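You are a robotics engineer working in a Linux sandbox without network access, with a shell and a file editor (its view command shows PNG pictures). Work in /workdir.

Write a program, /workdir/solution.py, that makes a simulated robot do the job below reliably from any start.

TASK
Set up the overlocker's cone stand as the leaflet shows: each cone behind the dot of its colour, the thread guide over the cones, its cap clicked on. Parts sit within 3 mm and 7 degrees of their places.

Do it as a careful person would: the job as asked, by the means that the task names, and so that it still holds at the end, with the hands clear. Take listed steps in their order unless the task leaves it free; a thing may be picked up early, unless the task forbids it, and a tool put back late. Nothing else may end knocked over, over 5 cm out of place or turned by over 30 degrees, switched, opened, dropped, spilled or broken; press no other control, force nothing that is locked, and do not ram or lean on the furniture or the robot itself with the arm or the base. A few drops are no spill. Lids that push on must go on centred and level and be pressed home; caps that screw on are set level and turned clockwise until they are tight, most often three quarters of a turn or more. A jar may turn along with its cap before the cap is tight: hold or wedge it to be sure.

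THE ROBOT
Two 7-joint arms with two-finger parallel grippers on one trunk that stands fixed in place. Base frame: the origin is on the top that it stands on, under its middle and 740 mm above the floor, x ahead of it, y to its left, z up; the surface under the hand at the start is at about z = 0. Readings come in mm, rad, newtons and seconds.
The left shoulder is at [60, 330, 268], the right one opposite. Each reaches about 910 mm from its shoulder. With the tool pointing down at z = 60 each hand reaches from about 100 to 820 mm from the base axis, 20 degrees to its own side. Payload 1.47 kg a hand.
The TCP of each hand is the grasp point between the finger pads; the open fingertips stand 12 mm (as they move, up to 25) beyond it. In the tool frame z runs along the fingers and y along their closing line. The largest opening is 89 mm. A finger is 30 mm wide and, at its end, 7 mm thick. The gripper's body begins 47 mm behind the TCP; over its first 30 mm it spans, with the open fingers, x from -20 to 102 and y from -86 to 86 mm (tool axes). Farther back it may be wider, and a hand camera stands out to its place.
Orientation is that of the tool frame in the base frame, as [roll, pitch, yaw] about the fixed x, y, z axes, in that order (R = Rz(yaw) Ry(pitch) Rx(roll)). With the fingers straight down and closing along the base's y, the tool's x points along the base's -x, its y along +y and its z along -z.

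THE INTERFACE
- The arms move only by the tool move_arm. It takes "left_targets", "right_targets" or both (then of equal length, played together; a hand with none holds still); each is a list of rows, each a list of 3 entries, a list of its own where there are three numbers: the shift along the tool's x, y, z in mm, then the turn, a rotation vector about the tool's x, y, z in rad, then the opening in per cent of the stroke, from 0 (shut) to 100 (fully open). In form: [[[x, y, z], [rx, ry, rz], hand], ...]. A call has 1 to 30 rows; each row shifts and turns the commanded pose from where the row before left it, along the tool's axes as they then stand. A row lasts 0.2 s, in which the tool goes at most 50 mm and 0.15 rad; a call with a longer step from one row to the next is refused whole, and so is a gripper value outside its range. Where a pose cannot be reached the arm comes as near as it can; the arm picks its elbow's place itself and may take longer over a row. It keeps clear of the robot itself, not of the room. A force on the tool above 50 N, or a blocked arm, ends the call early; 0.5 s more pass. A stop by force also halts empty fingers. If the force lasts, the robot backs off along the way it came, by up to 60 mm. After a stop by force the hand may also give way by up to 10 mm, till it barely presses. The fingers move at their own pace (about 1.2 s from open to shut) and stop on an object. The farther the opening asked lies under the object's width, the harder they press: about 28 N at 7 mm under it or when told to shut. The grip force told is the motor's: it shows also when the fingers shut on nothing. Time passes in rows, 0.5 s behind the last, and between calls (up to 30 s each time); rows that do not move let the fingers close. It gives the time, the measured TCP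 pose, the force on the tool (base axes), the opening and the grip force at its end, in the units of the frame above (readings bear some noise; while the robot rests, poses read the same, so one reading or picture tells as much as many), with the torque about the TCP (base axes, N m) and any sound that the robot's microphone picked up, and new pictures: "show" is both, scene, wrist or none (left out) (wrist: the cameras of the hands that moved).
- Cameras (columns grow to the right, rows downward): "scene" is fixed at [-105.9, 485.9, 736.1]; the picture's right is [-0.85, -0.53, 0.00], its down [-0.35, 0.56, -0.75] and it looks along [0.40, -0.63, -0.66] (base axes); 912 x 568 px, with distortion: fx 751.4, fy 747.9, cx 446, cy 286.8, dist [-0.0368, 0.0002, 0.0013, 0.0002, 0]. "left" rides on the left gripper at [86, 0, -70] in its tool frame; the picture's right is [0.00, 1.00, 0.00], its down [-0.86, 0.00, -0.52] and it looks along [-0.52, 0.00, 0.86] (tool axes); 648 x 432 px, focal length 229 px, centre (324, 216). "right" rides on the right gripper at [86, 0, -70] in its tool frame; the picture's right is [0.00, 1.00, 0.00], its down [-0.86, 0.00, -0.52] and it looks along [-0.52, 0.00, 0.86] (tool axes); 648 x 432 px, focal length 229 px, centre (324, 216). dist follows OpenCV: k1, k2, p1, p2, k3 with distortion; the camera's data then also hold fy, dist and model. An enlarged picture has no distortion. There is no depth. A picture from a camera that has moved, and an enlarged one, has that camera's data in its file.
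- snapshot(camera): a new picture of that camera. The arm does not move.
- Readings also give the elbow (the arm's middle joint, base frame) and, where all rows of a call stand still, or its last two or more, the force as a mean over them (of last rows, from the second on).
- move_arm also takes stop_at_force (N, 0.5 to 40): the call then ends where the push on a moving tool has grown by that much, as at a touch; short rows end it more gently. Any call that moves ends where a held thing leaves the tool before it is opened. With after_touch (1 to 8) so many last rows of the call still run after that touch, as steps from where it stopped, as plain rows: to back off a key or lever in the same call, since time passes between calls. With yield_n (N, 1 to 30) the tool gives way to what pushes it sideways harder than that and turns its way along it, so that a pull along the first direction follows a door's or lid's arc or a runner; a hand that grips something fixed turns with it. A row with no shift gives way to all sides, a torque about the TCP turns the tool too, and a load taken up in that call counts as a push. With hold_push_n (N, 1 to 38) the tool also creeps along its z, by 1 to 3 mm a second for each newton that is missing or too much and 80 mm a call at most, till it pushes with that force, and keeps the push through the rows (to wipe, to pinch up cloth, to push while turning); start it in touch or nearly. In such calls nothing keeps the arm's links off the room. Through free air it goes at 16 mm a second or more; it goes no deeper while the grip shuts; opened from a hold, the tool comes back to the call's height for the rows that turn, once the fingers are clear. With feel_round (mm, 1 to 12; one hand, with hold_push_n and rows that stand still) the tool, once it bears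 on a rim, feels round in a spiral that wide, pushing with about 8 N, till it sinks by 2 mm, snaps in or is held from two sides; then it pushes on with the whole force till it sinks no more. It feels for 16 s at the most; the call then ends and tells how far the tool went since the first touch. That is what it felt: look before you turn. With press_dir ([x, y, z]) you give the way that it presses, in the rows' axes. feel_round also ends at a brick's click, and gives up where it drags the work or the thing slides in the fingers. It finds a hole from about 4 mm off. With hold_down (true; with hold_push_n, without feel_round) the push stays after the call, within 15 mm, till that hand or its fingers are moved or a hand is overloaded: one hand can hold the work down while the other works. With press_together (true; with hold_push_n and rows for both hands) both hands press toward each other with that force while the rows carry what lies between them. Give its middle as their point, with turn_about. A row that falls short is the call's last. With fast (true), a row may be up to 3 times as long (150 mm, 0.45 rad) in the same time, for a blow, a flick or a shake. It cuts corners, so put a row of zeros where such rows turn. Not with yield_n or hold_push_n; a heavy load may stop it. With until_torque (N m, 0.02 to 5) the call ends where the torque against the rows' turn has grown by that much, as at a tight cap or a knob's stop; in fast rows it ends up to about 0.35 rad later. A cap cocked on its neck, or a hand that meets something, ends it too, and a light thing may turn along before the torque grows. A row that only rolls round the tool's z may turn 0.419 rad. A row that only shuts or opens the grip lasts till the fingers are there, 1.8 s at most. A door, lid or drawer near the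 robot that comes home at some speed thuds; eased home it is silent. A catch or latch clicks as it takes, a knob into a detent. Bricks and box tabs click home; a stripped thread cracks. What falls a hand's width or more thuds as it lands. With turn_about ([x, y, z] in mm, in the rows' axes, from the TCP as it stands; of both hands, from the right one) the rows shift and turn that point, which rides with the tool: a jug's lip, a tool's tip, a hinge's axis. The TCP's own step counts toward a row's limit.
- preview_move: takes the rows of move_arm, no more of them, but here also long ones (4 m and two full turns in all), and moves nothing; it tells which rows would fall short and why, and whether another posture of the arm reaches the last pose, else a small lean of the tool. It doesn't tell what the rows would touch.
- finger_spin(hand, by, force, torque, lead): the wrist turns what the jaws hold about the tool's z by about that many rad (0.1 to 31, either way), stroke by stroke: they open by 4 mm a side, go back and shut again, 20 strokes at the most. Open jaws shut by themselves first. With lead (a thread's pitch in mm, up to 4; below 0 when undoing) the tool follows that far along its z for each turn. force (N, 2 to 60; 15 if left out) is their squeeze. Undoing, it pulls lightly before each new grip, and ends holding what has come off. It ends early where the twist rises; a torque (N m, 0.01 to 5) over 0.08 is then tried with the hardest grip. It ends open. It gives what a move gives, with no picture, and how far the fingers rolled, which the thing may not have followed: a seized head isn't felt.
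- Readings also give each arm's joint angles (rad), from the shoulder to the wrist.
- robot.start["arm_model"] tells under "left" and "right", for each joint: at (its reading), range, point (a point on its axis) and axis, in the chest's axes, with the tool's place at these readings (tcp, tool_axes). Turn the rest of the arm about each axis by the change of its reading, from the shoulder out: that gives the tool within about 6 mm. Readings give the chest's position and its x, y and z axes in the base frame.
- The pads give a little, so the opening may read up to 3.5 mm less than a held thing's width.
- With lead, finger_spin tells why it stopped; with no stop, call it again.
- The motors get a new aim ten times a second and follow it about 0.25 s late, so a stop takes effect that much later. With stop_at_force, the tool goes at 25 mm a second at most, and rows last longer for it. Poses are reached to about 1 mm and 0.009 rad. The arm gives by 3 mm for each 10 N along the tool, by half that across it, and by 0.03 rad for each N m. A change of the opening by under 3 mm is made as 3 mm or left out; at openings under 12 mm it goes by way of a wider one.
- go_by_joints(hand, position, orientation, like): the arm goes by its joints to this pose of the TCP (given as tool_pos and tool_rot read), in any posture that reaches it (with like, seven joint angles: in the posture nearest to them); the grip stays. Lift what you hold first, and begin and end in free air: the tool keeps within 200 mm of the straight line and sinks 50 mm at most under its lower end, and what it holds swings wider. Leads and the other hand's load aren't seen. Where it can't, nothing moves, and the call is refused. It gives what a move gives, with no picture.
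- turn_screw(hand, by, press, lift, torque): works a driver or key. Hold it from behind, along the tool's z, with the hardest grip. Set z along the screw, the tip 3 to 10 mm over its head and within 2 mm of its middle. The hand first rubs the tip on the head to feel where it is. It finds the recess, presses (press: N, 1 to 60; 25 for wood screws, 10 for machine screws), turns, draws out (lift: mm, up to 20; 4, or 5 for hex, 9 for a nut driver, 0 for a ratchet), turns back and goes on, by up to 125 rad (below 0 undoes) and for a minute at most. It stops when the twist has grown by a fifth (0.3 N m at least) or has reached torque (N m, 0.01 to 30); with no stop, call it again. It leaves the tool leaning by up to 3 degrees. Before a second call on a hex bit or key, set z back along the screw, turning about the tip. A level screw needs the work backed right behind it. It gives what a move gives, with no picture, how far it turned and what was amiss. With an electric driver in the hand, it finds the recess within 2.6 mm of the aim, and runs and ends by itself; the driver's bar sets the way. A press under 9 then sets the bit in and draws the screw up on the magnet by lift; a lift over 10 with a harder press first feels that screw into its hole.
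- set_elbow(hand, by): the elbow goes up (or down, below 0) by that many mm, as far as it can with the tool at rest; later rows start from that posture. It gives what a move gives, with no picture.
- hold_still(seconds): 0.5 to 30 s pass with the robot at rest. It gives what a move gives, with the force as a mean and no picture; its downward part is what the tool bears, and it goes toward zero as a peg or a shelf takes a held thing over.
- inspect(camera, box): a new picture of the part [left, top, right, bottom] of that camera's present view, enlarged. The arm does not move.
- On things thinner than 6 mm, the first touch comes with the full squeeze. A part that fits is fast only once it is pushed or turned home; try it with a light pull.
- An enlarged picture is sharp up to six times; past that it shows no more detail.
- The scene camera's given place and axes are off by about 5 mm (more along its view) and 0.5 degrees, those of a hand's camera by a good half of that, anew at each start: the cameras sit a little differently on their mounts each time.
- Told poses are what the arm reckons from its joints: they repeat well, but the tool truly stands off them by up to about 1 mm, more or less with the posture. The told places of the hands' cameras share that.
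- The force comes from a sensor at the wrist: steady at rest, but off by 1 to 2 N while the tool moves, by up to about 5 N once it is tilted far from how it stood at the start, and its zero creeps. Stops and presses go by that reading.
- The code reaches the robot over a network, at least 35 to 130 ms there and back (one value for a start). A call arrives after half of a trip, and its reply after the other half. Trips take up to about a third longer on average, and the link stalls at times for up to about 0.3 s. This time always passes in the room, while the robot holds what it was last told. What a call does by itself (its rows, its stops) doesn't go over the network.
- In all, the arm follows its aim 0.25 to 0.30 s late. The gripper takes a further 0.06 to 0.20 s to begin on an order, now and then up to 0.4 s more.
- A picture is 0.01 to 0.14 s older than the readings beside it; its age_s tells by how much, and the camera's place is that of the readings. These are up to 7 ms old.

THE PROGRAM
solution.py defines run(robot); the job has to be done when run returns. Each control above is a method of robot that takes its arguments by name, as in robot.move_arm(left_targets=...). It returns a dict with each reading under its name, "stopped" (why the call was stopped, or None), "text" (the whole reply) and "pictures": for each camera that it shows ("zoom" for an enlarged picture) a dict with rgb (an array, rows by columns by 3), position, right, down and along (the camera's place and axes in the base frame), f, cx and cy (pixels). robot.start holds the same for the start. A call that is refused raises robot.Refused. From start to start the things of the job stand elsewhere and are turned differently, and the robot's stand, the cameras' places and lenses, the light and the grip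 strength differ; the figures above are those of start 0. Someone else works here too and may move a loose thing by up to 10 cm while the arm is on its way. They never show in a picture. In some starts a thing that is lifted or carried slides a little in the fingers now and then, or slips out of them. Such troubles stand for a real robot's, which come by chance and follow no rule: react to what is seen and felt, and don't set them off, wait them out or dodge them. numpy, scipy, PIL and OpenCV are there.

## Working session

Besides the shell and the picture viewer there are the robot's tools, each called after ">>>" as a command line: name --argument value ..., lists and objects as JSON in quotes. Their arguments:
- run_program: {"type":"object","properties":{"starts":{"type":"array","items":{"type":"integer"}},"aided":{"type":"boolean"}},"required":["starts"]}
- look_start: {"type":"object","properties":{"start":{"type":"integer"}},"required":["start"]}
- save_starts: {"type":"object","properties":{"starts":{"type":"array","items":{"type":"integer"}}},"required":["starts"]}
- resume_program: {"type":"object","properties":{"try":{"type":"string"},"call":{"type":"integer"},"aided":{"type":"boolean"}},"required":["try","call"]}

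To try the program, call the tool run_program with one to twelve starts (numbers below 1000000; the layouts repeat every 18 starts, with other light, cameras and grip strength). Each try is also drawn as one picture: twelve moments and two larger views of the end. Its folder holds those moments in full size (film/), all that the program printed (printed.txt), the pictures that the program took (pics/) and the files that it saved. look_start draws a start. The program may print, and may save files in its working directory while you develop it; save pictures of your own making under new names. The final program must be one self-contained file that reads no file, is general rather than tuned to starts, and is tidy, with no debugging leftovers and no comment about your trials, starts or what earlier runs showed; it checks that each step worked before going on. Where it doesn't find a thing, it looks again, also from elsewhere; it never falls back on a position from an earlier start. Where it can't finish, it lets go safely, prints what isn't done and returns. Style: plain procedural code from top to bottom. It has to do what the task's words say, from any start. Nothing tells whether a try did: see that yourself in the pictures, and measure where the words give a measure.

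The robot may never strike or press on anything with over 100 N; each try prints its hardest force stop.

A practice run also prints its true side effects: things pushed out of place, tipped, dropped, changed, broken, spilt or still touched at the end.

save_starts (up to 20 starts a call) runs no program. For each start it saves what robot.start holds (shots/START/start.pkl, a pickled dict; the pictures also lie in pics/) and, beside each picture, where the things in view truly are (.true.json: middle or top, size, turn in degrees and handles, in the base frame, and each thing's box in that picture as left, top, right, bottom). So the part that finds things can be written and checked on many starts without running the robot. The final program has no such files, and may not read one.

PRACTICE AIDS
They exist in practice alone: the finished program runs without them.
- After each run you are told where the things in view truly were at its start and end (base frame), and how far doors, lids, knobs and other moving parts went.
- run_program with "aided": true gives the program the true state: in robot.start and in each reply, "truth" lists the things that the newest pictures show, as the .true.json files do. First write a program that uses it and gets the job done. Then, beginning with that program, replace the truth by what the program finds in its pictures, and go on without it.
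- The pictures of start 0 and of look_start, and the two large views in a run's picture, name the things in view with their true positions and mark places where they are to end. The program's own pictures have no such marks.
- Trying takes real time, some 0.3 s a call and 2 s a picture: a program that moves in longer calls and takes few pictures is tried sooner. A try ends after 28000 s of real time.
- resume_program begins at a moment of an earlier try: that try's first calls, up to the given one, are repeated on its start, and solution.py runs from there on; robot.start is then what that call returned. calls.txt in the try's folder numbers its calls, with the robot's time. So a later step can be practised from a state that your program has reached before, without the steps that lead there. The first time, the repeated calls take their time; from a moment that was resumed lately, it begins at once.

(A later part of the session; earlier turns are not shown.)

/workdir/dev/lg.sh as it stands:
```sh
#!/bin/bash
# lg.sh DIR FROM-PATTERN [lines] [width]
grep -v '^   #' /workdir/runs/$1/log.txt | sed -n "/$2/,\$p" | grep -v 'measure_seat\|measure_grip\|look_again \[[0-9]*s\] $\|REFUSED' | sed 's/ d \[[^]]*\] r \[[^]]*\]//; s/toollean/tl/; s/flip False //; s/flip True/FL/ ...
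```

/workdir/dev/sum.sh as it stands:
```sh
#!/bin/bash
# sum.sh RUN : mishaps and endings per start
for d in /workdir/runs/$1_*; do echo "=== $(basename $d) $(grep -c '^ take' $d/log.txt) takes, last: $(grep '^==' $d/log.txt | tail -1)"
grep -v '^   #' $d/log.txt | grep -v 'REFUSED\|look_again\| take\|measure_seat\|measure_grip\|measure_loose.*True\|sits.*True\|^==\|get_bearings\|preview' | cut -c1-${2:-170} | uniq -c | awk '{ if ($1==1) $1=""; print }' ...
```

```bash
cd /workdir; dev/sum.sh 036
```

```text
=== 036_start172 21 takes, last: == cap 0 real 1044 cpu 90
 The cone stand is set up.
=== 036_start173 23 takes, last: == cap 0 real 1168 cpu 117
 cone 4: it slipped out of the fingers
 v092 look_around [7s] +cone/y(419,350,60) s0.71
 guide 1: it slipped out of the fingers
 v116 look_around [16s] +guide(486,99,9) L0.49 s0.65
 The cone stand is set up.
=== 036_start174 24 takes, last: == cap 0 real 1078 cpu 80
 felt 1: the fingers did not close on it as they should
 v042 look_around [0s]
 The cone stand is set up.
=== 036_start175 25 takes, last: == cap 0 real 1157 cpu 86
 felt 1: the fingers did not close on it as they should
 v039 look_around [0s]
 felt 1: it slipped out of the fingers
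 v044 look_around [5s] +felt(103,-436,5) s0.65
 felt 1: the fingers met something on the way down
 v047 look_around [6s] -felt(101,-435,5) s0.64 +felt(153,-409,5) s0.63
 The cone stand is set up.
=== 036_start177 22 takes, last: == cap 0 real 1093 cpu 111
 felt 1: it slipped out of the fingers
 v039 look_around [1s] +felt(257,-264,36) s0.61
 cone 2: it slipped out of the fingers
 v071 look_around [8s] +cone/b(400,215,60) s0.69
 cone 3: it slipped out of the fingers
 v081 look_around [8s] +cone/g(330,207,60) s0.55
 The cone stand is set up.
=== 036_start178 38 takes, last: == guide 0 real 978 cpu 87
 guide 1: it slipped out of the fingers
 v108 look_around [19s] +guide(407,-38,35) L0.18 s0.51
 guide 1: the fingers did not close on it as they should
 v111 look_around [0s]
 guide 1: the fingers did not close on it as they should
 v114 look_around [12s]
 v117 survey [18s] +guide(415,-85,22) L0.11 s0.42
 v118 survey [18s] +guide(407,-34,22) L0.15 s0.39
 guide 1: the fingers did not close on it as they should
 v129 look_around [0s]
 guide 1: the fingers did not close on it as they should
 v136 look_around [0s]
 guide 1: the fingers did not close on it as they should
 v141 look_around [0s]
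=== 036_start179 23 takes, last: == cap 0 real 1052 cpu 77
 The cone stand is set up.
=== 036_start181 31 takes, last: == cap 0 real 1256 cpu 130
 felt 4: it slipped out of the fingers
 v024 look_around [7s] +felt(319,-519,14) s0.47
 felt 3: it slipped out of the fingers
 v032 look_around [7s] +felt(12,-532,5) s0.54
 felt 1: it slipped out of the fingers
 v045 look_around [10s] +felt(171,-640,13) L0.31 s0.45
 holder 4: it slipped out of the fingers
 v053 look_around [1s] +holder(367,-506,28) s0.60
 cap 1: the fingers did not close on it as they should
 v135 look_around [21s] -cap(353,-539,19) L3.14 s0.61 +cap(307,-596,19) L3.14 s0.45
 The cone stand is set up.
```

```bash
cd /workdir; wc -l src/*; cat src/e_job.py
```

```text
   210 src/a_parts.py
   231 src/b_motion.py
   187 src/c1_fit.py
   380 src/c2_find.py
   311 src/c3_look.py
   257 src/d_plan.py
   352 src/e_job.py
    73 src/z_dev.py
    46 src/z_rec.py
  2047 total


# ---------------------------------------------------------------- taking and placing a part

def is_holding(job, hand, kind):
    narrowest = max(2.5, HANDLING[kind].width - 9)
    return job.now[hand + '_gripper_force'] > 1.5 and narrowest < job.now[hand + '_grip_width'] < HANDLING[kind].widest


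def let_go(job, hand, opening):
    job.held, job.tries = None, 0
    set_fingers(job, hand, opening)


def take(job, plan):
    """Looks at the part again and again on the way to it, and lifts it, unless the looks call for another plan."""
    hand, handling = plan.hand, HANDLING[plan.item.kind]
    job.trying, plan.item.pose = ((hand, plan.take.flipped), plan.take.tool), plan.pose
    travel(job, hand, raised(job, plan.take.tool), plan.take.flipped)
    job.opening[hand] = handling.wide
    if not look_again(job, plan):
        return
    item = plan.item
    if not in_reach(job, hand, plan.take.tool):
        job.barred.append(job.trying)
        return
    standoff = fingertips(handling.width) - moved(inverse(plan.grip), CORNERS[item.kind])[:, 2].min()
    # From close by, a cap that lies can look like one that stands; from high above it does not.
    for height in [standoff + 200] * (item.kind == 'cap' and plan.stops == 0) + [standoff + 50]:
        line(job, hand, shift(z=height) @ plan.take.tool)
        if not measure_loose(job, hand, item):
            raise Mishap('it is not where it was seen')
        fresh = stances(job, hand, item.kind, item.pose, plan.grip, item, plan.take.tool).get(plan.take.flipped)
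        if not fresh or fresh.cost > plan.take.cost + 15:
            job.barred.append(job.trying)
            rise(job, hand)
            return
    plan.take, tool = fresh, fresh.tool
    line(job, hand, tool @ shift(z=-standoff - 12))
    if fresh.opening != handling.wide:
        set_fingers(job, hand, fresh.opening)
    # The fingers feel for the ground beside a thing that lies on it.
    lying = 0.9 < lean(item.pose) < 2.3
    line(job, hand, shift(z=-2 * lying) @ tool, step=3 if lying else 5, touch=4 if lying else 6)
    if tool_pose(job, hand)[2, 3] > tool[2, 3] + 3:
        raise Mishap('the fingers met something on the way down')
    set_fingers(job, hand, handling.squeeze if plan.put else max(0, handling.squeeze - 3))
    job.now = job.robot.hold_still(seconds=1.2)
    if not is_holding(job, hand, item.kind):
        raise Mishap('the fingers did not close on it as they should')
    forget(job, item)
    if is_at_home(job, item):
        job.refuted.append(item)
    job.held = plan
    if line(job, hand, shift(z=28) @ job.aim[hand], step=5, touch=12):
        job.held = None
        raise Mishap('it does not come free')
    rise(job, hand, hang_of(plan.grip))


def drag_out(job, item):
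    """Draws or pushes a part that leaves the fingers no room into the open. Returns False if there is no way to."""
    forget(job, item)
    take_stock(job)
    plan = plan_drag(job, item) if item.kind == 'felt' and lean(item.pose) < 1.2 else plan_shove(job, item)
    job.things.append(item)
    if plan is None:
        return False
    hand, tool = plan.hand, plan.take.tool
    job.trying, job.opening[hand] = ((hand, plan.take.flipped), tool), 40
    travel(job, hand, raised(job, tool), plan.take.flipped)
    line(job, hand, shift(z=100) @ tool)
    seen = middle(item)
    if measure_loose(job, hand, item) and np.linalg.norm(middle(item) - seen) < 16:
        tool = shift(*middle(item) - seen) @ tool
        set_fingers(job, hand, 0)
        line(job, hand, shift(z=15) @ tool)
        line(job, hand, shift(z=-10) @ tool, step=2, touch=3)
        line(job, hand, shift(*plan.way) @ job.aim[hand], step=3, touch=12)
        item.pose = shift(*plan.way) @ item.pose
        line(job, hand, shift(z=90) @ job.aim[hand])
        set_fingers(job, hand, 40)
        measure_loose(job, hand, item)
    rise(job, hand)
    return True


def carry(job, plan, pose):
    """Brings the held part over a pose. Returns the stance there."""
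    take_stock(job)
    put = stances(job, plan.hand, plan.item.kind, pose, plan.grip).get(plan.take.flipped)
    if put is None:
        raise Mishap('the hand has no room there')
    job.trying = (plan.hand, put.flipped), put.tool
    travel(job, plan.hand, raised(job, put.tool, hang_of(plan.grip)), put.flipped)
    return put


def set_down(job, plan, pose):
    """Lowers the held part till it rests at this pose, and lets it go."""
    hand, kind = plan.hand, plan.item.kind
    put = carry(job, plan, pose)
    pose = pose @ turn(z=put.spin)
    line(job, hand, shift(z=50) @ pose @ plan.grip)
    measure_grip(job, plan)
    if is_at_home(job, thing(kind, pose)) and kind != 'guide':
        if not ease_in(job, hand, kind, pose, plan.grip):
            raise Mishap('it does not go into its stand')
    else:
        line(job, hand, shift(z=35) @ pose @ plan.grip)
        line(job, hand, shift(z=-3) @ pose @ plan.grip, step=3, touch=3)
    let_go(job, hand, put.opening)
    job.things.append(thing(kind, pose, plan.item.colour, DOUBTFUL))
    take_stock(job)
    rise(job, hand)


def put_back(job, plan):
    """Sets the held part down where it came from, or else on a clear piece of the mat."""
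    kind, pose = plan.item.kind, plan.item.pose
    rise(job, plan.hand, hang_of(plan.grip))
    take_stock(job)
    if job.tries > 3 or plan.take.flipped not in stances(job, plan.hand, kind, pose, plan.grip):
        rests = rests_in(kind, plan.grip) + [np.eye(4)]
        pose = next(clear_places(job, plan, rests, job.aim[plan.hand]), [pose])[0]
    set_down(job, plan, pose)


def ease_in(job, hand, kind, seat, grip):
    """Lowers the held part into its seat by feel. Returns whether it went all the way."""
    handling = HANDLING[kind]
    mouth, bottom = handling.depth, handling.short

    def height():
        return (inverse(seat) @ tool_pose(job, hand) @ inverse(grip))[2, 3]

    def lower(to, step):
        way = seat[:3, 2] * (to - (inverse(seat) @ job.aim[hand] @ inverse(grip))[2, 3])
        return line(job, hand, shift(*way) @ job.aim[hand], step, touch=5)

    # The masts give way to a sliding search, so the mouth is felt for in separate touches.
    for aside in [(0, 0, 0), *disc(2.2, 0)[[20, 0, 13, 33, 27, 7]]]:
        line(job, hand, shift(*aside) @ seat @ shift(z=mouth + 7) @ grip)
        if lower(mouth - 12, 1.5) and height() > mouth - 6:
            press(job, hand, seat, 9, seconds=1, yield_n=2)
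        if height() < mouth - 4 or 'snap' in job.heard:
            break
        line(job, hand, shift(z=14) @ job.aim[hand])
    else:
        return False
    for _ in range(4):
        if height() < bottom + 10 or not lower(bottom + 6, 5):
            if not lower(bottom if bottom else -6, 2):
                return True
        if height() < bottom + 3:
            return True
        press(job, hand, seat, 10, seconds=0.8, yield_n=2)
    return height() < bottom + 3


def click_on(job, hand, seat):
    """Presses the held cap till it snaps. Returns whether it did."""
    for force in (16, 26):
        if 'snap' not in job.heard:
            press(job, hand, seat, force, seconds=1.6)
    return 'snap' in job.heard


def true_up(job, plan, slot, spin):
    """Centres a held cone, which has play on its holder, now that it shows right beside the plate."""
    for _ in range(2):
        measure_grip(job, plan)
        measure_seat(job, plan, slot)
        goal = job.seat @ spin @ plan.grip
        if apart(goal, tool_pose(job, plan.hand)) < 0.9:
            return
        line(job, plan.hand, shift(z=5) @ goal, step=3, touch=6)
        line(job, plan.hand, shift(z=-4) @ goal, step=1.5, touch=4)


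def count_in(job, placed, slot):
    forget(job, placed)
    job.built.append(placed)
    job.fitted[placed.kind, slot] = placed
    if placed.kind == 'cone' or all((placed.kind, other) in job.fitted for other in range(len(SLOTS))):
        for item in like_things(job):
            forget(job, item)
    take_stock(job)


def put_in(job, plan, slot):
    """Carries the held part to its seat, fits it, lets go, and looks whether it sits there."""
    hand, kind = plan.hand, plan.item.kind
    handling = HANDLING[kind]
    put = carry(job, plan, job.seat @ shift(z=handling.short))
    spin = turn(z=put.spin)
    # The guide's arm would hide the mast from the camera, so that look is from one side.
    aside = 35 if kind == 'guide' else 0
    job.heard = ''
    for attempt in range(2):
        for gap in handling.gaps:
            line(job, hand, job.seat @ spin @ shift(0, aside, handling.depth + gap) @ plan.grip)
            measure_grip(job, plan, attempt + job.tries > 0)
            measure_seat(job, plan, slot)
        if aside or plan.grip[2, 2] > -0.98:
            line(job, hand, job.seat @ spin @ shift(z=handling.depth + 25) @ plan.grip)
        is_in = ease_in(job, hand, kind, job.seat @ spin, plan.grip)
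        if kind == 'cap':
            is_in = 'snap' in job.heard or is_in and click_on(job, hand, job.seat)
        if is_in:
            break
        line(job, hand, shift(z=handling.depth + 15) @ job.aim[hand])
    else:
        raise Mishap('it does not go into its seat')
    if kind == 'cone':
        true_up(job, plan, slot, spin)
    let_go(job, hand, put.opening)
    placed = thing(kind, job.seat, plan.item.colour)
    top = job.seat[2, 3] + max(handling.height, handling.depth)
    line(job, hand, shift(z=top + 65 - job.aim[hand][2, 3]) @ job.aim[hand])
    if not sits(job, hand, placed, slot) and kind != 'cap':
        raise Mishap('it does not sit in its place')
    count_in(job, placed, slot)
    rise(job, hand)


def recover(job):
    """Gets the hands clear after a mishap.

    A part that is still held is kept for another try or two and then put back; one that got away
    is looked for.
    """
    plan = job.held
    kind = plan.item.kind if plan else job.wanted[0]
    job.aim = {hand: tool_pose(job, hand) for hand in SHOULDERS}
    if plan and not is_holding(job, plan.hand, kind):
        job.held = job.trying = None
    if job.trying:
        job.barred.append(job.trying)
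        job.trying = None
    if job.held:
        job.tries += 1
        rise(job, plan.hand, hang_of(plan.grip))
        if job.tries >= 3:
            put_back(job, plan)
        return
    for hand in job.at_work:
        let_go(job, hand, max(job.opening[hand], HANDLING[kind].narrow))
        rise(job, hand)
    look_around(job, min(job.at_work))


def is_threaded(job, item):
    """Whether a felt has fallen onto a pin; the pin would come up with it."""
    return item.kind == 'felt' and any(apart(pin.pose, item.pose) < 8 for pin in job.built if pin.kind == 'pin')


def advance(job, slot):
    """Takes the wanted part one stage nearer to its seat. Returns False if there is no way to."""
    items = like_things(job)
    for item in items:
        is_there = np.linalg.norm(item.pose[:3, 3] - job.seat[:3, 3]) < (12 if item.kind == 'guide' else 4)
        if is_there and lean(item.pose) < 0.15 and item.score > 0.48 and item.kind != 'cap':
            count_in(job, item, slot)
            return True
    if not job.held:
        take_stock(job)
        items = [item for item in items if not is_threaded(job, item)]
        in_the_way = [item for item in items if apart(shift(*middle(item)), job.seat) < 60]
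        urgent = [item for item in items if (lean(item.pose) > 0.9 or item.pose[2, 3] > 25) and not is_doubtful(job, item)]
        plan = plan_part(job, in_the_way or urgent, job.seat) or plan_part(job, in_the_way or items, job.seat)
        if plan is None and any(drag_out(job, item) for item in in_the_way or items if item.kind == 'felt'):
            return True
        stuck = [item for item in in_the_way or items if not is_doubtful(job, item)]
        plan = plan or plan_clearing(job, stuck)
        if plan is None:
            return any(drag_out(job, item) for item in stuck if lean(item.pose) > 0.9)
        take(job, plan)
    if job.held and job.held.put:
        put_in(job, job.held, slot)
    elif job.held:
        set_down(job, job.held, job.held.stop)
    return True


def fit_part(job, kind, slot):
    """Gets one part into its place, trying afresh after each mishap. Returns whether it is there."""
    job.wanted = kind, job.dots[slot] if kind == 'cone' else None
    job.seat, job.barred, job.trying = seat_of(job, kind, slot), [], None
    surveys, troubled = 0, False
    for _ in range(30):
        try:
            if troubled:
                recover(job)
            troubled = False
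            if not advance(job, slot):
                surveys += 1
                if surveys > 4:
                    break
                for item in like_things(job):
                    forget(job, item)
                    job.refuted.append(item)
                job.refuted = job.refuted * (surveys != 3)
                survey(job, surveys)
        except Exception as mishap:
            print(f'{kind} {slot + 1}: {mishap}')
            troubled = True
        if (kind, slot) in job.fitted:
            return True
    return False


def stand_clear(job):
    """Puts back what is still held and takes the hands out of the way."""
    for _ in range(3):
        try:
            job.aim = {hand: tool_pose(job, hand) for hand in SHOULDERS}
            if job.held:
                job.tries += 2
                put_back(job, job.held)
            for hand in job.at_work:
                set_fingers(job, hand, max(job.opening[hand], 30))
                rise(job, hand)
                park(job, hand)
            return
        except Exception as mishap:
            print(f'standing clear: {mishap}')


# Each row is filled from the end that is farther from where its parts lie, so that nothing is carried over it.
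STEPS = ([(kind, slot) for kind, order in (('pin', 1), ('felt', -1), ('holder', -1), ('cone', 1)) for slot in range(4)[::order]]
         + [(kind, 0) for kind in ('thick mast', 'thin mast', 'guide', 'cap')])


def run(robot):
    job = SimpleNamespace(robot=robot, now=robot.start, heard='', at_work=set(SHOULDERS), held=None, tries=0,
                          things=[], built=[], fitted={}, refuted=[], clutter=np.zeros((0, 3)), tallest=180.0,
                          wanted=None, seat=None, wall=np.inf, lenses={}, whites={}, opening={hand: STROKE for hand in SHOULDERS},
                          mounts={hand: np.eye(4) for hand in SHOULDERS})
    job.aim = {hand: tool_pose(job, hand) for hand in SHOULDERS}
    to_do = list(STEPS)
    try:
        get_bearings(job)
        while to_do and fit_part(job, *to_do[0]):
            to_do.pop(0)
    except Exception as mishap:
        print(mishap)
    stand_clear(job)
    if to_do:
        print('Not done:', ', '.join(f'{kind} {slot + 1}' for kind, slot in to_do))
    else:
        print('The cone stand is set up.')
```

```bash
cd /workdir; dev/lg.sh 036_start178 '== guide' 200 220
```

```text
== guide 0 real 978 cpu 87
 take guide(387,-51,25) s0.61 right cost 13 put tl 0.01 pitch 0.00 
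 v107 loose [0s] guide(387,-51,26) s0.80 True
guide 1: it slipped out of the fingers
 v108 look_around [19s] +guide(407,-38,35) L0.18 s0.51
 take guide(407,-38,35) L0.18 s0.51 right cost 6 put tl 0.18 pitch 0.00 
 v110 loose [1s] guide(412,-40,24) L0.09 s0.57 True
guide 1: the fingers did not close on it as they should
 v111 look_around [0s] 
 take guide(412,-40,24) L0.09 s0.57 right cost 22 put tl 0.09 pitch -0.00 
 v113 loose [14s] guide(408,-37,23) L0.15 s0.44 True
guide 1: the fingers did not close on it as they should
 v114 look_around [12s] 
 take guide(408,-37,23) L0.15 s0.44 left cost 21 put tl 0.15 pitch 0.00 
 v116 loose [5s] guide(409,-38,24) L0.09 s0.50 True
 v117 survey [18s] +guide(415,-85,22) L0.11 s0.42
 v118 survey [18s] +guide(407,-34,22) L0.15 s0.39
 take guide(407,-34,22) L0.15 s0.39 left cost 29 put tl 0.15 pitch -0.00 
 v119 look_again [6s] +guide(520,-137,25) L0.41 s0.51
 v120 loose [10s] guide(408,-37,23) L0.26 s0.54 True
 take guide(408,-37,23) L0.26 s0.54 right cost 41 FL put tl 0.26 pitch 0.00 
 v122 loose [9s] guide(411,-39,24) L0.09 s0.50 True
 take guide(411,-39,24) L0.09 s0.50 left cost 66 put tl 0.09 pitch -0.00 
 v124 loose [2s] guide(408,-40,26) L0.21 s0.58 True
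 take guide(408,-40,26) L0.21 s0.58 left cost 47 put tl 0.21 pitch 0.00 
 v126 loose [4s] guide(410,-38,23) L0.09 s0.50 True
 take guide(410,-38,23) L0.09 s0.50 right cost 73 put tl 0.09 pitch 0.00 
 v127 look_again [0s] -guide(520,-137,25) L0.41 s0.51
 v128 loose [5s] guide(410,-38,24) L0.09 s0.54 True
guide 1: the fingers did not close on it as they should
 v129 look_around [0s] 
 take guide(410,-38,24) L0.09 s0.54 right cost 63 put tl 0.09 pitch -0.00 
 v131 loose [2s] guide(408,-36,23) L0.29 s0.58 True
 take guide(408,-36,23) L0.29 s0.58 right cost 72 FL put tl 0.29 pitch 0.00 
 v133 loose [6s] guide(411,-38,26) L0.10 s0.51 True
 take guide(411,-38,26) L0.10 s0.51 right cost 101 put tl 0.10 pitch 0.00 
 v135 loose [7s] guide(412,-37,26) L0.11 s0.55 True
guide 1: the fingers did not close on it as they should
 v136 look_around [0s] 
 take guide(412,-37,26) L0.11 s0.55 right cost 97 put tl 0.11 pitch -0.00 
 v138 loose [2s] guide(409,-41,23) L0.30 s0.59 True
 take guide(409,-41,23) L0.30 s0.59 left cost 93 put tl 0.30 pitch 0.00 
 v140 loose [3s] guide(409,-38,23) L0.09 s0.49 True
guide 1: the fingers did not close on it as they should
 v141 look_around [0s] 
 take guide(409,-38,23) L0.09 s0.49 left cost 101 put tl 0.09 pitch -0.00 
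 v143 loose [2s] guide(409,-40,23) L0.31 s0.59 True
 take guide(409,-40,23) L0.31 s0.59 right cost 117 FL put tl 0.31 pitch 0.00 
 v145 loose [10s] guide(411,-40,24) L0.09 s0.49 True
 take guide(411,-40,24) L0.09 s0.49 right cost 148 put tl 0.09 pitch 0.00 
 v147 loose [6s] guide(411,-39,25) L0.09 s0.54 True
guide 1: the fingers did not close on it as they should
 v148 look_around [0s] 
 take guide(411,-39,25) L0.09 s0.54 right cost 141 put tl 0.09 pitch -0.00 
 v150 loose [2s] guide(409,-40,23) L0.31 s0.59 True
 take guide(409,-40,23) L0.31 s0.59 left cost 134 put tl 0.31 pitch 0.00 
 v152 loose [5s] guide(398,22,25) s0.54 True
 v153 survey [21s] +guide(407,-37,24) L0.16 s0.55
 v154 survey [19s] +guide(413,-74,24) s0.45
 take guide(413,-74,24) s0.45 left cost 23 put tl 0.01 pitch -0.00 
 v155 look_again [5s] +guide(513,-219,34) L0.33 s0.36
 v156 loose [7s] guide(410,-56,25) L0.20 s0.55 True
CRASH limit
BUG ecent call last):
 File "solution.py", line 2045, in run
 try: _run(_Spy(robot))
 ~~~~^^^^^^^^^^^^^
 File "solution.py", line 1920, in run
 while to_do and fit_part(job, *to_do[0]):
 ~~~~~~~~^^^^^^^^^^^^^^^^
 File "solution.py", line 2034, in fit_part
 if not INJECT: return _fit(job,kind,slot)
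 ~~~~^^^^^^^^^^^^^^^
 File "solution.py", line 1872, in fit_part
 if not advance(job, slot):
 ~~~~~~~^^^^^^^^^^^
 File "solution.py", line 2029, in advance
 if job.now['time']-_TP[0]>LIMIT: raise _Limit('DEV TIME LIMIT')
 ^^^^^^^^^^^^^^^^^^^^^^^^^^^^^^
<run_path>._Limit: DEV TIME LIMIT
```

```bash
cd /workdir; cat src/a_parts.py src/d_plan.py
```

```text
"""Sets up the overlocker's cone stand in the order of its leaflet.

Every part goes through the same round: find it with a hand camera, measure it from close by,
take it, measure it in the fingers, measure its seat, ease it in by feel, and look at the result.
Lengths are in mm and angles in rad. A pose is a 4 x 4 matrix in the base frame; a part's own
frame has its origin in the middle of its foot and z along its axis.
"""
from itertools import permutations, product
from types import SimpleNamespace

import cv2
import numpy as np
from scipy.optimize import least_squares
from scipy.spatial import ConvexHull, KDTree
from scipy.spatial.transform import Rotation


class Mishap(Exception):
    """A move or a check went wrong; the step is taken up again from a fresh look."""


# ---------------------------------------------------------------- poses

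def shift(x=0.0, y=0.0, z=0.0):
    pose = np.eye(4)
    pose[:3, 3] = x, y, z
    return pose


def turn(x=0.0, y=0.0, z=0.0):
    pose = np.eye(4)
    pose[:3, :3] = cv2.Rodrigues(np.array([x, y, z], float))[0]
    return pose


def inverse(pose):
    return np.linalg.inv(pose)


def moved(pose, points):
    return np.asarray(points, float) @ pose[:3, :3].T + pose[:3, 3]


def unit(vector):
    return vector / (np.linalg.norm(vector, axis=-1, keepdims=True) + 1e-9)


def wrapped(angle):
    return (angle + np.pi) % (2 * np.pi) - np.pi


def apart(one, other):
    """The level distance between two poses."""
    return np.linalg.norm(one[:2, 3] - other[:2, 3])


def lean(pose):
    return np.arccos(np.clip(pose[2, 2], -1, 1))


def heading(pose):
    return np.arctan2(-pose[0, 1], pose[1, 1])


# ---------------------------------------------------------------- the parts

def disc(radius, z, x=0.0, y=0.0):
    angles = np.linspace(0, 2 * np.pi, 40, endpoint=False)
    return np.c_[x + radius * np.cos(angles), y + radius * np.sin(angles), np.full(40, z)]


def oblong(length, width, z, x=0.0, y=0.0):
    corners = np.array([[1, 1], [-1, 1], [-1, -1], [1, -1]]) * [length / 2, width / 2] + [x, y]
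    return np.c_[corners, np.full(4, z)]


def turned(*profile):
    """A convex round body from (radius, height) pairs."""
    return [disc(radius, z) for radius, z in profile]


def block(length, width, bottom, top, x=0.0, y=0.0):
    return [oblong(length, width, bottom, x, y), oblong(length, width, top, x, y)]


PLATE = 22.0                                # thickness of the stand's base plate
SLOTS = (-114.0, -38.0, 38.0, 114.0)        # the pins' places along the plate
DOT = -40.0                                 # from a pin to its coloured dot
SOCKET = 50.0                               # from the row of pins to the mast
RACK = (-78.0, -26.0, 26.0, 78.0)           # the pins' places along their rack
REST = 12.0                                 # the height of the rests that the guide comes on
DOUBTFUL = 0.45                             # a fit that scores less may be a shadow or a stain
COLOURS = ('red', 'blue', 'green', 'yellow')

# Each shape is a list of convex bodies from the bottom up, each with the edges on its end faces.
SHAPES = {
    'column': [(turned((46, 0), (46, 300)), [])],
    'mat': [(block(278, 858, 0, 9), [oblong(278, 858, 9)])],
    'plate': [(block(86, 304, 0, PLATE, -7),
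               [oblong(86, 304, PLATE, -7)] + [disc(radius, PLATE, x, y) for radius, x in ((4.3, 0), (7, DOT))
                                               for y in SLOTS]),
              (block(32, 36, 0, 40, 52), [oblong(32, 36, 40, 52), oblong(14.6, 14.6, 40, SOCKET)])],
    'rack': [(block(30, 200, 0, 21), [oblong(30, 200, 21)] + [disc(4.4, 21, 0, y) for y in RACK])],
    'low block': [(block(28, 28, 0, 24), [oblong(28, 28, 24)])],
    'tall block': [(block(28, 28, 0, 30), [oblong(28, 28, 30)])],
    'rests': [(block(36, 10, 0, REST, x, y), []) for x, y in ((0, 0), (-50, 84), (-50, -84))],
    'pin': [(turned((2.8, 0), (3.95, 1.8), (3.95, 98.2), (2.8, 100)), [disc(2.8, 0), disc(2.8, 100)])],
    'felt': [(turned((26, 0), (26.9, 1), (26.9, 9), (26, 10)), [disc(26, 10), disc(5.9, 10)])],
    'holder': [(turned((21, 0), (16.9, 33.6), (13, 38)), [disc(21, 0), disc(6.5, 0), disc(13, 38), disc(4.45, 38)])],
    'cone': [(turned((26.4, 0), (28.9, 15.5), (20.8, 97.4), (17.4, 102)), []),
             (turned((12.9, 102), (11.75, 112)), [disc(11.75, 112), disc(8.6, 112)])],
    'thick mast': [([oblong(11.2, 11.2, 0)] + block(13.8, 13.8, 3, 136), []),
                   (block(17.5, 17.5, 136, 165), [oblong(17.5, 17.5, 165), oblong(10.6, 10.6, 165)])],
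    'thin mast': [([oblong(7.2, 7.2, 0)] + block(9.8, 9.8, 3, 86), []),
                  (block(17.7, 17.7, 86, 89), [oblong(17.7, 17.7, 89)]),
                  (block(9.8, 9.8, 89, 101.5), [oblong(9.8, 9.8, 101.5)]),
                  (turned((4, 101.5), (4, 111.4), (2.9, 114)), [disc(2.9, 114)])],
    'guide': [(block(14, 248, 0, 10, -50), [oblong(14, 248, 10, -50)]),
              (block(32, 14, 0, 10, -27), []),
              (block(22, 22, 0, 14), [oblong(22, 22, 14), oblong(10.4, 10.4, 14)])],
    'cap': [(turned((11.8, 0), (11.8, 17.5), (9.9, 20)), [disc(11.8, 0), disc(5.6, 0), disc(11.8, 17.5), disc(9.9, 20)])],
}

# How a part is handled. height: its length; sides: in how many ways it fits (0 if it is round);
# tips: where on it the fingertips go; width: what it measures there; waist and girth: the same when it
# is found lying; widest: the most that a good grip reads; wide or narrow, and squeeze: the openings
# before and in the grip; depth: how far it slides from the mouth of its seat to the bottom; short: how
# far above the bottom it is let go; gaps: from how high over the mouth it is lined up.
HANDLING = {
    'pin': SimpleNamespace(height=100, sides=0, tips=56, width=8, waist=30, girth=8, widest=11,
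                           wide=30, narrow=15, squeeze=0, depth=18, short=0, gaps=[30]),
    'felt': SimpleNamespace(height=10, sides=0, tips=0.5, width=50, waist=0.5, girth=50, widest=56,
                            wide=68, narrow=60, squeeze=49, depth=82, short=16, gaps=[55]),
    'holder': SimpleNamespace(height=38, sides=0, tips=14, width=38, waist=8, girth=38, widest=45,
                              wide=56, narrow=48, squeeze=0, depth=72, short=0, gaps=[50]),
    'cone': SimpleNamespace(height=112, sides=0, tips=76, width=46, waist=52, girth=49, widest=56,
                            wide=66, narrow=57, squeeze=0, depth=72, short=0, gaps=[85]),
    'thick mast': SimpleNamespace(height=165, sides=4, tips=137, width=18, waist=78, girth=14, widest=20.5,
                                  wide=40, narrow=24, squeeze=0, depth=31.7, short=0, gaps=[60, 15]),
    'thin mast': SimpleNamespace(height=114, sides=4, tips=92, width=10, waist=33, girth=14, widest=12.5,
                                 wide=32, narrow=18, squeeze=0, depth=27, short=0, gaps=[45, 9]),
    'guide': SimpleNamespace(height=14, sides=1, tips=2, width=22, waist=2, girth=22, widest=25,
                             wide=44, narrow=28, squeeze=0, depth=25, short=0, gaps=[45]),
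    'cap': SimpleNamespace(height=20, sides=0, tips=5, width=24, waist=2, girth=23, widest=27,
                           wide=42, narrow=30, squeeze=0, depth=11, short=0, gaps=[35]),
    'fingertips': SimpleNamespace(sides=0, width=0, wide=0, narrow=0),
}
STANDS_ALONE = ('felt', 'holder', 'cone', 'cap')
COMES_IN = {'pin': 'rack', 'thick mast': 'tall block', 'thin mast': 'low block', 'guide': 'rests'}
RESTS_ON = {'pin': 'plate', 'felt': 'pin', 'holder': 'pin', 'cone': 'plate',
            'thick mast': 'plate', 'thin mast': 'thick mast', 'guide': 'thin mast', 'cap': 'thin mast'}
FOOT = {'pin': 4, 'felt': 18, 'holder': 28, 'cone': 32,         # how high over the foot of what it rests on
        'thick mast': 8.3, 'thin mast': 138, 'guide': 89, 'cap': 103}
SAG = np.array([-6, 0, 0, 0, -0.1, 0])      # how the guide's weight leans it within the play of the masts


def thing(kind, pose, colour=None, score=0.0):
    return SimpleNamespace(kind=kind, pose=pose, colour=colour, score=score)


def middle(item):
    """The middle of a thing's main body."""
    return moved(item.pose, MIDDLES[item.kind])


def end_for_end(item):
    return item.pose @ shift(z=HANDLING[item.kind].height) @ turn(x=np.pi)


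def forget(job, item):
    job.things = [other for other in job.things if other is not item]


def like_things(job):
    """The loose parts of the kind that is wanted now."""
    return [item for item in job.things if (item.kind, item.colour) == job.wanted]


def seat_of(job, kind, slot):
    """Where a part's foot belongs."""
    if RESTS_ON[kind] != 'plate':
        return job.fitted[RESTS_ON[kind], slot].pose @ shift(z=FOOT[kind])
    return job.plate.pose @ (shift(SOCKET, 0, FOOT[kind]) if kind == 'thick mast' else shift(0, SLOTS[slot], FOOT[kind]))


def along_edges(ring, spacing):
    """Points along a closed line, at most about `spacing` from each other."""
    sides = np.roll(ring, -1, axis=0) - ring
    counts = np.ceil(np.linalg.norm(sides, axis=1) / spacing).astype(int)
    side = np.repeat(np.arange(len(ring)), counts)
    share = (np.arange(len(side)) - (np.cumsum(counts) - counts)[side]) / counts[side]
    return ring[side] + share[:, None] * sides[side]


def skin(kind):
    """Points all over a shape's sides and wide round ends, for keeping clear of it."""
    points = []
    for rings, _ in SHAPES[kind]:
        points += [ring[::4] * [0.55, 0.55, 1] for ring in (rings[0], rings[-1]) if len(ring) > 4 and ring[0, 0] > 20]
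        for low, high in zip(rings, rings[1:]):
            for ring in np.linspace(low, high, 2 + int((high[0, 2] - low[0, 2]) / 12)):
                points.append(along_edges(ring, 8) if len(ring) == 4 else ring[::2])
    return np.vstack(points)


SKINS = {kind: skin(kind) for kind in SHAPES}
CORNERS = {kind: np.vstack([ring for rings, _ in shape for ring in rings]) for kind, shape in SHAPES.items()}
MIDDLES = {kind: (shape[0][0][0] + shape[0][0][-1]).mean(axis=0) / 2 for kind, shape in SHAPES.items()}




# ---------------------------------------------------------------- choosing how to take and place a part

POST = np.vstack([disc(1, z) for z in range(0, 331, 30)])


def take_stock(job):
    """Gathers the points that the hands keep clear of."""
    job.skins = [(item, moved(item.pose, SKINS[item.kind])) for item in job.things + job.built if item.kind != 'mat']
    job.tallest = max([points[:, 2].max() for _, points in job.skins] + [150.0])


def obstacles(job, hand, pose, without):
    """The points of everything near a pose, and those of what the robot stands on."""
    points = np.vstack([points for item, points in job.skins if item is not without] + [job.clutter])
    sizes = {'left': 125, 'right': 125, 'trunk': 75, hand: 62}
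    bases = np.vstack([POST * [size, size, 1] + [*FEET[name], 0] for name, size in sizes.items()])
    return [group[np.linalg.norm(group[:, :2] - pose[:2, 3], axis=1) < 300] for group in (points, bases)]


def hand_clearances(tool, opening, tip, points):
    """The gaps between the points and the hand's pieces, each taken with all that lies behind it."""
    half = opening / 2
    # lowest x, highest x, half width in y, front z
    pieces = np.array([[-15, 15, half + 8, tip], [-15, 15, half + 15, tip - 8], [-18, 18, half + 28, -15],
                       [-18, 18, half + 44, -35], [-22, 102, 50, -47], [-56, 102, 55, -77]]).T[:, :, None]
    x, y, z = moved(inverse(tool), points).T
    outside = np.maximum([np.maximum(pieces[0] - x, x - pieces[1]), np.abs(y) - pieces[2], z - pieces[3]], 0)
    return np.linalg.norm(outside, axis=0).min(axis=1, initial=100)


def grips(kind, pose, askew):
    """Poses of the tool in a part's frame. The hand is in line with the part, or else askew."""
    handling, upright, upended = HANDLING[kind], lean(pose) < 0.9, lean(pose) > 2.3
    pinch = DOWN @ shift(z=-fingertips(handling.width))
    over = shift(z=handling.height) @ turn(x=np.pi)
    frames = [over] if upended else [np.eye(4)] + [turn(z=np.pi)] * (handling.sides == 1)
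    # The fingertips reach past the part's axis, but their corners stay off the ground both while it
    # lies and while it stands. A cap that has rolled up to the mat is taken from above the mat's edge.
    if not askew:
        options = [(0, 0)] if upright else []
    elif upright:
        options = [(pitch, 9) for pitch in (0.3, 0.55, 0.8) if kind in STANDS_ALONE]
    else:
        options = [(pitch, min(9, handling.girth / 2 - 1.2 - 15 * abs(np.cos(pitch))))
                   for pitch in (0.55, 0.8, 1.05, 1.3, 1.57, 1.85, 2.1)]
        options += {'cap': [(1.57, 1.8)], 'felt': [(1.05, 0)]}.get(kind, [])
    for pitch, beyond in options:
        height = max(0.5, handling.tips - 2 * pitch if upright else handling.waist) + 15 * np.sin(pitch)
        for sign, frame in product((1, -1) if pitch else (0,), frames):
            yield frame @ shift(-sign * beyond, 0, height) @ turn(y=sign * pitch) @ pinch
    # A stubby part that is hemmed in can also be lifted out by its upturned foot, or by its two ends.
    if askew and upended and kind in ('holder', 'cap'):
        yield shift(z=13) @ turn(x=np.pi) @ pinch
    elif askew and not upright and kind in ('holder', 'cap'):
        for beyond in (7, -0.15 * handling.girth):
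            yield shift(0, beyond, handling.height / 2) @ turn(x=np.pi / 2) @ pinch


def hang_of(grip):
    return max(25.0, np.linalg.norm(grip[:3, 3]))


def is_off_the_ground(job, tool, opening, tip):
    corners = moved(tool, np.vstack([oblong(30, 14, tip), oblong(30, opening + 15, tip - 0.5),
                                     oblong(143, 100, -45, 32.5), oblong(162, 110, -80, 23)]))
    return (corners[:, 2] > ground(job, corners, 2.5) - 0.5).all()


def stances(job, hand, kind, pose, grip, without=None, near=None):
    """The best way in each of the arm's two postures to hold a part that is at this pose.

    With `near`, only ways in which the tool is turned about like that pose count.
    """
    handling = HANDLING[kind]
    points, bases = obstacles(job, hand, pose, without)
    # What a part rests on, or an upright one sits round, stays between the fingers.
    x, y, z = moved(inverse(pose), points).T
    off_axis = np.hypot(x, y) - handling.width / 2
    between = off_axis < 6 if lean(pose) < 0.1 else (off_axis < 1) & (z < 5) & (lean(pose) < 0.9)
    around_it = np.vstack([points[~between], bases])
    tall = points[points[:, 2] > 60]
    tip = fingertips(handling.width)
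    # A round part that lies is taken with the closing line about level.
    first = np.arctan2(pose[2, 1], pose[2, 0]) if not handling.sides and abs(pose[2, 2]) < 0.8 else 0
    best = {}
    for spin in first + np.linspace(0, 2 * np.pi, handling.sides or 36, endpoint=False):
        tool = pose @ turn(z=spin) @ grip
        if tool[2, 2] > -0.4 or abs(tool[2, 1]) > 0.55 or near is not None and np.abs(tool - near)[:3, :3].max() > 0.45:
            continue
        arms = [(flipped, arm, high) for flipped in (False, True) if (arm := posture(hand, tool, flipped))
                and (high := posture(hand, raised(job, tool, hang_of(grip)), flipped))]
        way_down = [shift(z=z) @ tool for z in (0, 30, 60, 100, 150)[:1 if tool[2, 2] < -0.98 else 5]]
        for opening in (handling.wide, handling.narrow) if arms else ():
            gaps = np.min([hand_clearances(above, opening, tip, around_it) for above in way_down], axis=0)
            if gaps.min() > (4 if opening == handling.wide else 1) and is_off_the_ground(job, tool, opening, tip):
                break
        else:
            continue
        for flipped, arm, high in arms:
            joints = arm.wrist - np.outer([0, 70, 140], arm.forearm)
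            room = np.r_[gaps, np.linalg.norm(tall[:, None] - joints, axis=2).min(initial=arm.wrist[2]) - 55]
            roll = arm.angles[6]
            cost = (np.sum(12 / room) + 6 * (opening == handling.narrow) + flipped * (1 + 7 * (radius(hand, tool) > 280))
                    + (max(0, 270 - radius(OTHER[hand], tool)) / 20) ** 2
                    + (max(0, high.span - 560) / 20) ** 2 + (max(0, 200 - arm.span) / 12) ** 2
                    + (3 * max(0, abs(roll) - 2.2)) ** 2 + 0.2 * abs(roll - job.now[hand + '_joint angles'][6])
                    + 20 * (np.pi - lean(tool)) ** 2 + 40 * abs(tool[2, 1]) * (lean(pose) > 0.9))
            cost += 40 * sum((hand, flipped) == arm_barred and apart(tool, barred) < 25
                             and np.abs(tool - barred)[:3, :3].max() < 0.4 for arm_barred, barred in job.barred)
            has_room = room.min() > 1 and max(tool[0, 3], arm.wrist[0] - 50) < job.wall - 140
            if has_room and (flipped not in best or cost < best[flipped].cost):
                best[flipped] = SimpleNamespace(cost=cost, tool=tool, spin=spin, flipped=flipped, opening=opening)
    return best


def stands_up(kind, grip):
    """Whether a part can be stood on the mat in this grip."""
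    return kind in STANDS_ALONE and grip[2, 2] < -0.45


def clear_places(job, plan, rests, seat):
    """Poses that have room for a part, the handiest first: in its wooden stand, or on the mat in one of these rests."""
    kind, others = plan.item.kind, [(item, points) for item, points in job.skins if item is not plan.item]
    length, width, top = CORNERS['mat'].max(axis=0) - [38, 38, 0]
    spots = moved(job.mat.pose, [[x, y, top] for x in np.linspace(-length, length, 7) for y in np.linspace(-width, width, 25)])
    taken = KDTree(np.vstack([points[:, :2] for _, points in others]))
    detour = sum(np.linalg.norm(spots[:, :2] - pose[:2, 3], axis=1) for pose in (plan.item.pose, seat))
    spots = spots[np.argsort(detour / 20 - np.minimum(taken.query(spots[:, :2])[0], 70))]
    poses = [home for home in homes(job, kind)
             if kind in TOPS and job.tries < 5 and all(apart(home, item.pose) > 10 for item in job.things)]
    for pose in [shift(*spot) @ rest for spot in [*spots[:12], *spots[12::3]] for rest in rests]:
        points = moved(pose, SKINS[kind][::3])
        if taken.query(points[:, :2])[0].min() > 12 and np.ptp(ground(job, points)) < 1:
            poses.append(pose)
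    for pose in poses:
        if put := stances(job, plan.hand, kind, pose, plan.grip, plan.item).get(plan.take.flipped):
            yield pose, put


def rests_in(kind, grip):
    """The ways in which a part can be put on the mat in this grip: a little tipped where the camera would touch down."""
    if stands_up(kind, grip) and (kind == 'cone' or grip[2, 0] > -0.65):
        return [np.eye(4)]
    if grip[2, 2] > 0.98:
        return [resting(kind, np.pi)]
    tips = ([0.3] if stands_up(kind, grip) else [0] if kind == 'guide'
            else [tip for tip in RESTS[kind] if 1 < tip < 2 and kind != 'felt'])
    return [turn(z=yaw) @ resting(kind, tip) for tip in tips for yaw in np.arange(8) * np.pi / 4]


def stopover(job, plan, seat):
    """A clear place on the mat to set a part down, from where it can go on; None if there is none."""
    options = []
    for pose, put in clear_places(job, plan, rests_in(plan.item.kind, plan.grip), seat):
        onward = plan_part(job, [thing(plan.item.kind, pose, score=1)], seat, plan.stops - 1)
        if onward:
            options.append((put.cost + onward.cost, pose))
        if len(options) * plan.stops ** 2 >= 4:
            break
    return min(options, key=lambda option: option[0], default=(0, None))[1]


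def ways(job, items, seat, askew):
    """All ways to take one of these like things, each with the stance at the seat if it gets there."""
    plans, puts = [], {}
    either_way = [(item, end_for_end(item)) for item in items if item.kind in ('pin', 'felt') and lean(item.pose) > 0.9]
    for item, pose in [(item, item.pose) for item in items] + either_way:
        kind = item.kind
        for hand, grip in product(SHOULDERS, grips(kind, pose, askew)):
            for take in stances(job, hand, kind, pose, grip, item).values():
                key = hand, grip.tobytes()
                if key not in puts and not (askew and kind in STANDS_ALONE):
                    puts[key] = stances(job, hand, kind, seat @ shift(z=HANDLING[kind].short), grip, item)
                put = puts.get(key, {}).get(take.flipped)
                stops = 0 if put else 1 if stands_up(kind, grip) or kind not in STANDS_ALONE else 2 + int(grip[2, 2] > 0.98)
                cost = (take.cost + (put.cost if put else 70 * stops) + 6 * (job.at_work != {hand})
                        + 5 * (take.flipped != is_flipped(job, hand)) + 200 * max(0, DOUBTFUL - item.score))
                plans.append(SimpleNamespace(cost=cost, item=item, pose=pose, hand=hand, grip=grip, take=take, put=put,
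                                             stops=stops))
    return plans


def plan_part(job, items, seat, stops=3):
    """The cheapest plan to bring one of these like things to the seat with at most so many stops, or None.

    The wrist cannot turn over with a load. A thing that cannot be taken in a way that reaches the
    seat gets a plan with no `put` but a `stop`: a better place, where it is set down first.
    """
    plans = ways(job, items, seat, False)
    if not any(plan.cost < 60 for plan in plans) and (stops or items and items[0].kind not in STANDS_ALONE):
        plans += ways(job, items, seat, True)
    for plan in sorted((plan for plan in plans if plan.cost < 260), key=lambda plan: plan.cost):
        plan.stop = stopover(job, plan, seat) if 0 < plan.stops <= stops else None
        if plan.put or plan.stop is not None:
            return plan
    return None


def plan_clearing(job, items):
    """A plan to set aside a loose part that keeps the hands from these things; None if that would not help."""
    def gap(other):
        return min((np.linalg.norm(middle(item) - middle(other)) for item in items), default=np.inf)

    things = job.things
    near = sorted((other for other in things if other.kind in STANDS_ALONE and 0 < gap(other) < 150), key=gap)
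    job.things = [other for other in things if all(other is not neighbour for neighbour in near)]
    take_stock(job)
    helps = near and plan_part(job, items, job.seat)
    job.things = things
    take_stock(job)
    for other in near if helps else ():
        for plan in sorted(ways(job, [other], other.pose, False), key=lambda plan: plan.cost):
            for pose, _ in clear_places(job, plan, [np.eye(4)], other.pose):
                if gap(thing(other.kind, pose)) > 160:
                    plan.put, plan.stop = None, pose
                    return plan
    return None


def plan_drag(job, item):
    """How a corner of the shut fingertips in a hemmed-in felt's hole can draw it to where it can be taken, or None."""
    points, _ = obstacles(job, 'left', item.pose, item)
    under = (np.linalg.norm(points[:, :2] - middle(item)[:2], axis=1) < 25) & (points[:, 2] < middle(item)[2] + 6)
    higher = KDTree(points[points[:, 2] > points[under, 2].max(initial=item.pose[2, 3]) + 3, :2])
    pokes = [shift(z=HANDLING['felt'].height) @ turn(0.35 * side, pitch) @ DOWN
             @ shift(15 * np.sign(pitch), 6 * side, -fingertips(0)) for pitch in (0.35, -0.35, 0.55) for side in (1, -1)]
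    starts = [(hand, stance) for hand in SHOULDERS for poke in pokes
              for stance in stances(job, hand, 'fingertips', item.pose, poke, item).values()]
    for way in np.vstack([disc(size, 0)[::5] for size in (30, 45, 65)]):
        path = middle(item) + np.outer([0.3, 0.6, 1], way)
        options = [SimpleNamespace(cost=stance.cost, hand=hand, take=stance, way=way) for hand, stance in starts
                   if hand_clearances(shift(*way) @ stance.tool, 0, fingertips(0), points).min() > 3]
        goal = thing('felt', shift(*way) @ item.pose, score=1)
        if options and higher.query(path[:, :2])[0].min() > 26 and plan_part(job, [goal], job.seat):
            return min(options, key=lambda option: option.cost)
    return None


def plan_shove(job, item):
    """How the shut fingertips can push a fallen part into the open, or None. A felt on its edge is pushed over."""
    points, _ = obstacles(job, 'left', item.pose, item)
    own, others, is_felt = moved(item.pose, SKINS[item.kind]), KDTree(points), item.kind == 'felt'
    centre, options = middle(item), []
    for way in np.outer([1, -1], unit(item.pose[:3, 2] * [1, 1, 0])) if is_felt else disc(1, 0)[::2]:
        if room_at(job, centre + 60 * way) < 20 or ground(job, centre[None] + 30 * way) > own[:, 2].min() + 3:
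            continue
        room = np.mean([min(30, others.query(own + size * way)[0].min()) for size in (10, 20, 30, 45)])
        behind = np.max((centre - own[np.abs(np.cross(own - centre, way)[:, 2]) < 16]) @ way) + 19
        start = shift(*centre - behind * way + [0, 0, 22 if is_felt else 11])
        for hand, pitch in product(SHOULDERS, (0, 0.3, -0.3)):
            for stance in stances(job, hand, 'fingertips', start, turn(y=pitch) @ DOWN @ shift(z=-fingertips(0)), item).values():
                if all(hand_clearances(shift(*size * way) @ stance.tool, 0, fingertips(0), points).min() > 3
                       for size in (18, 36, 55)):
                    options.append(SimpleNamespace(cost=stance.cost - 3 * room, hand=hand, take=stance, way=55 * way))
    return min(options, key=lambda option: option.cost, default=None)
```

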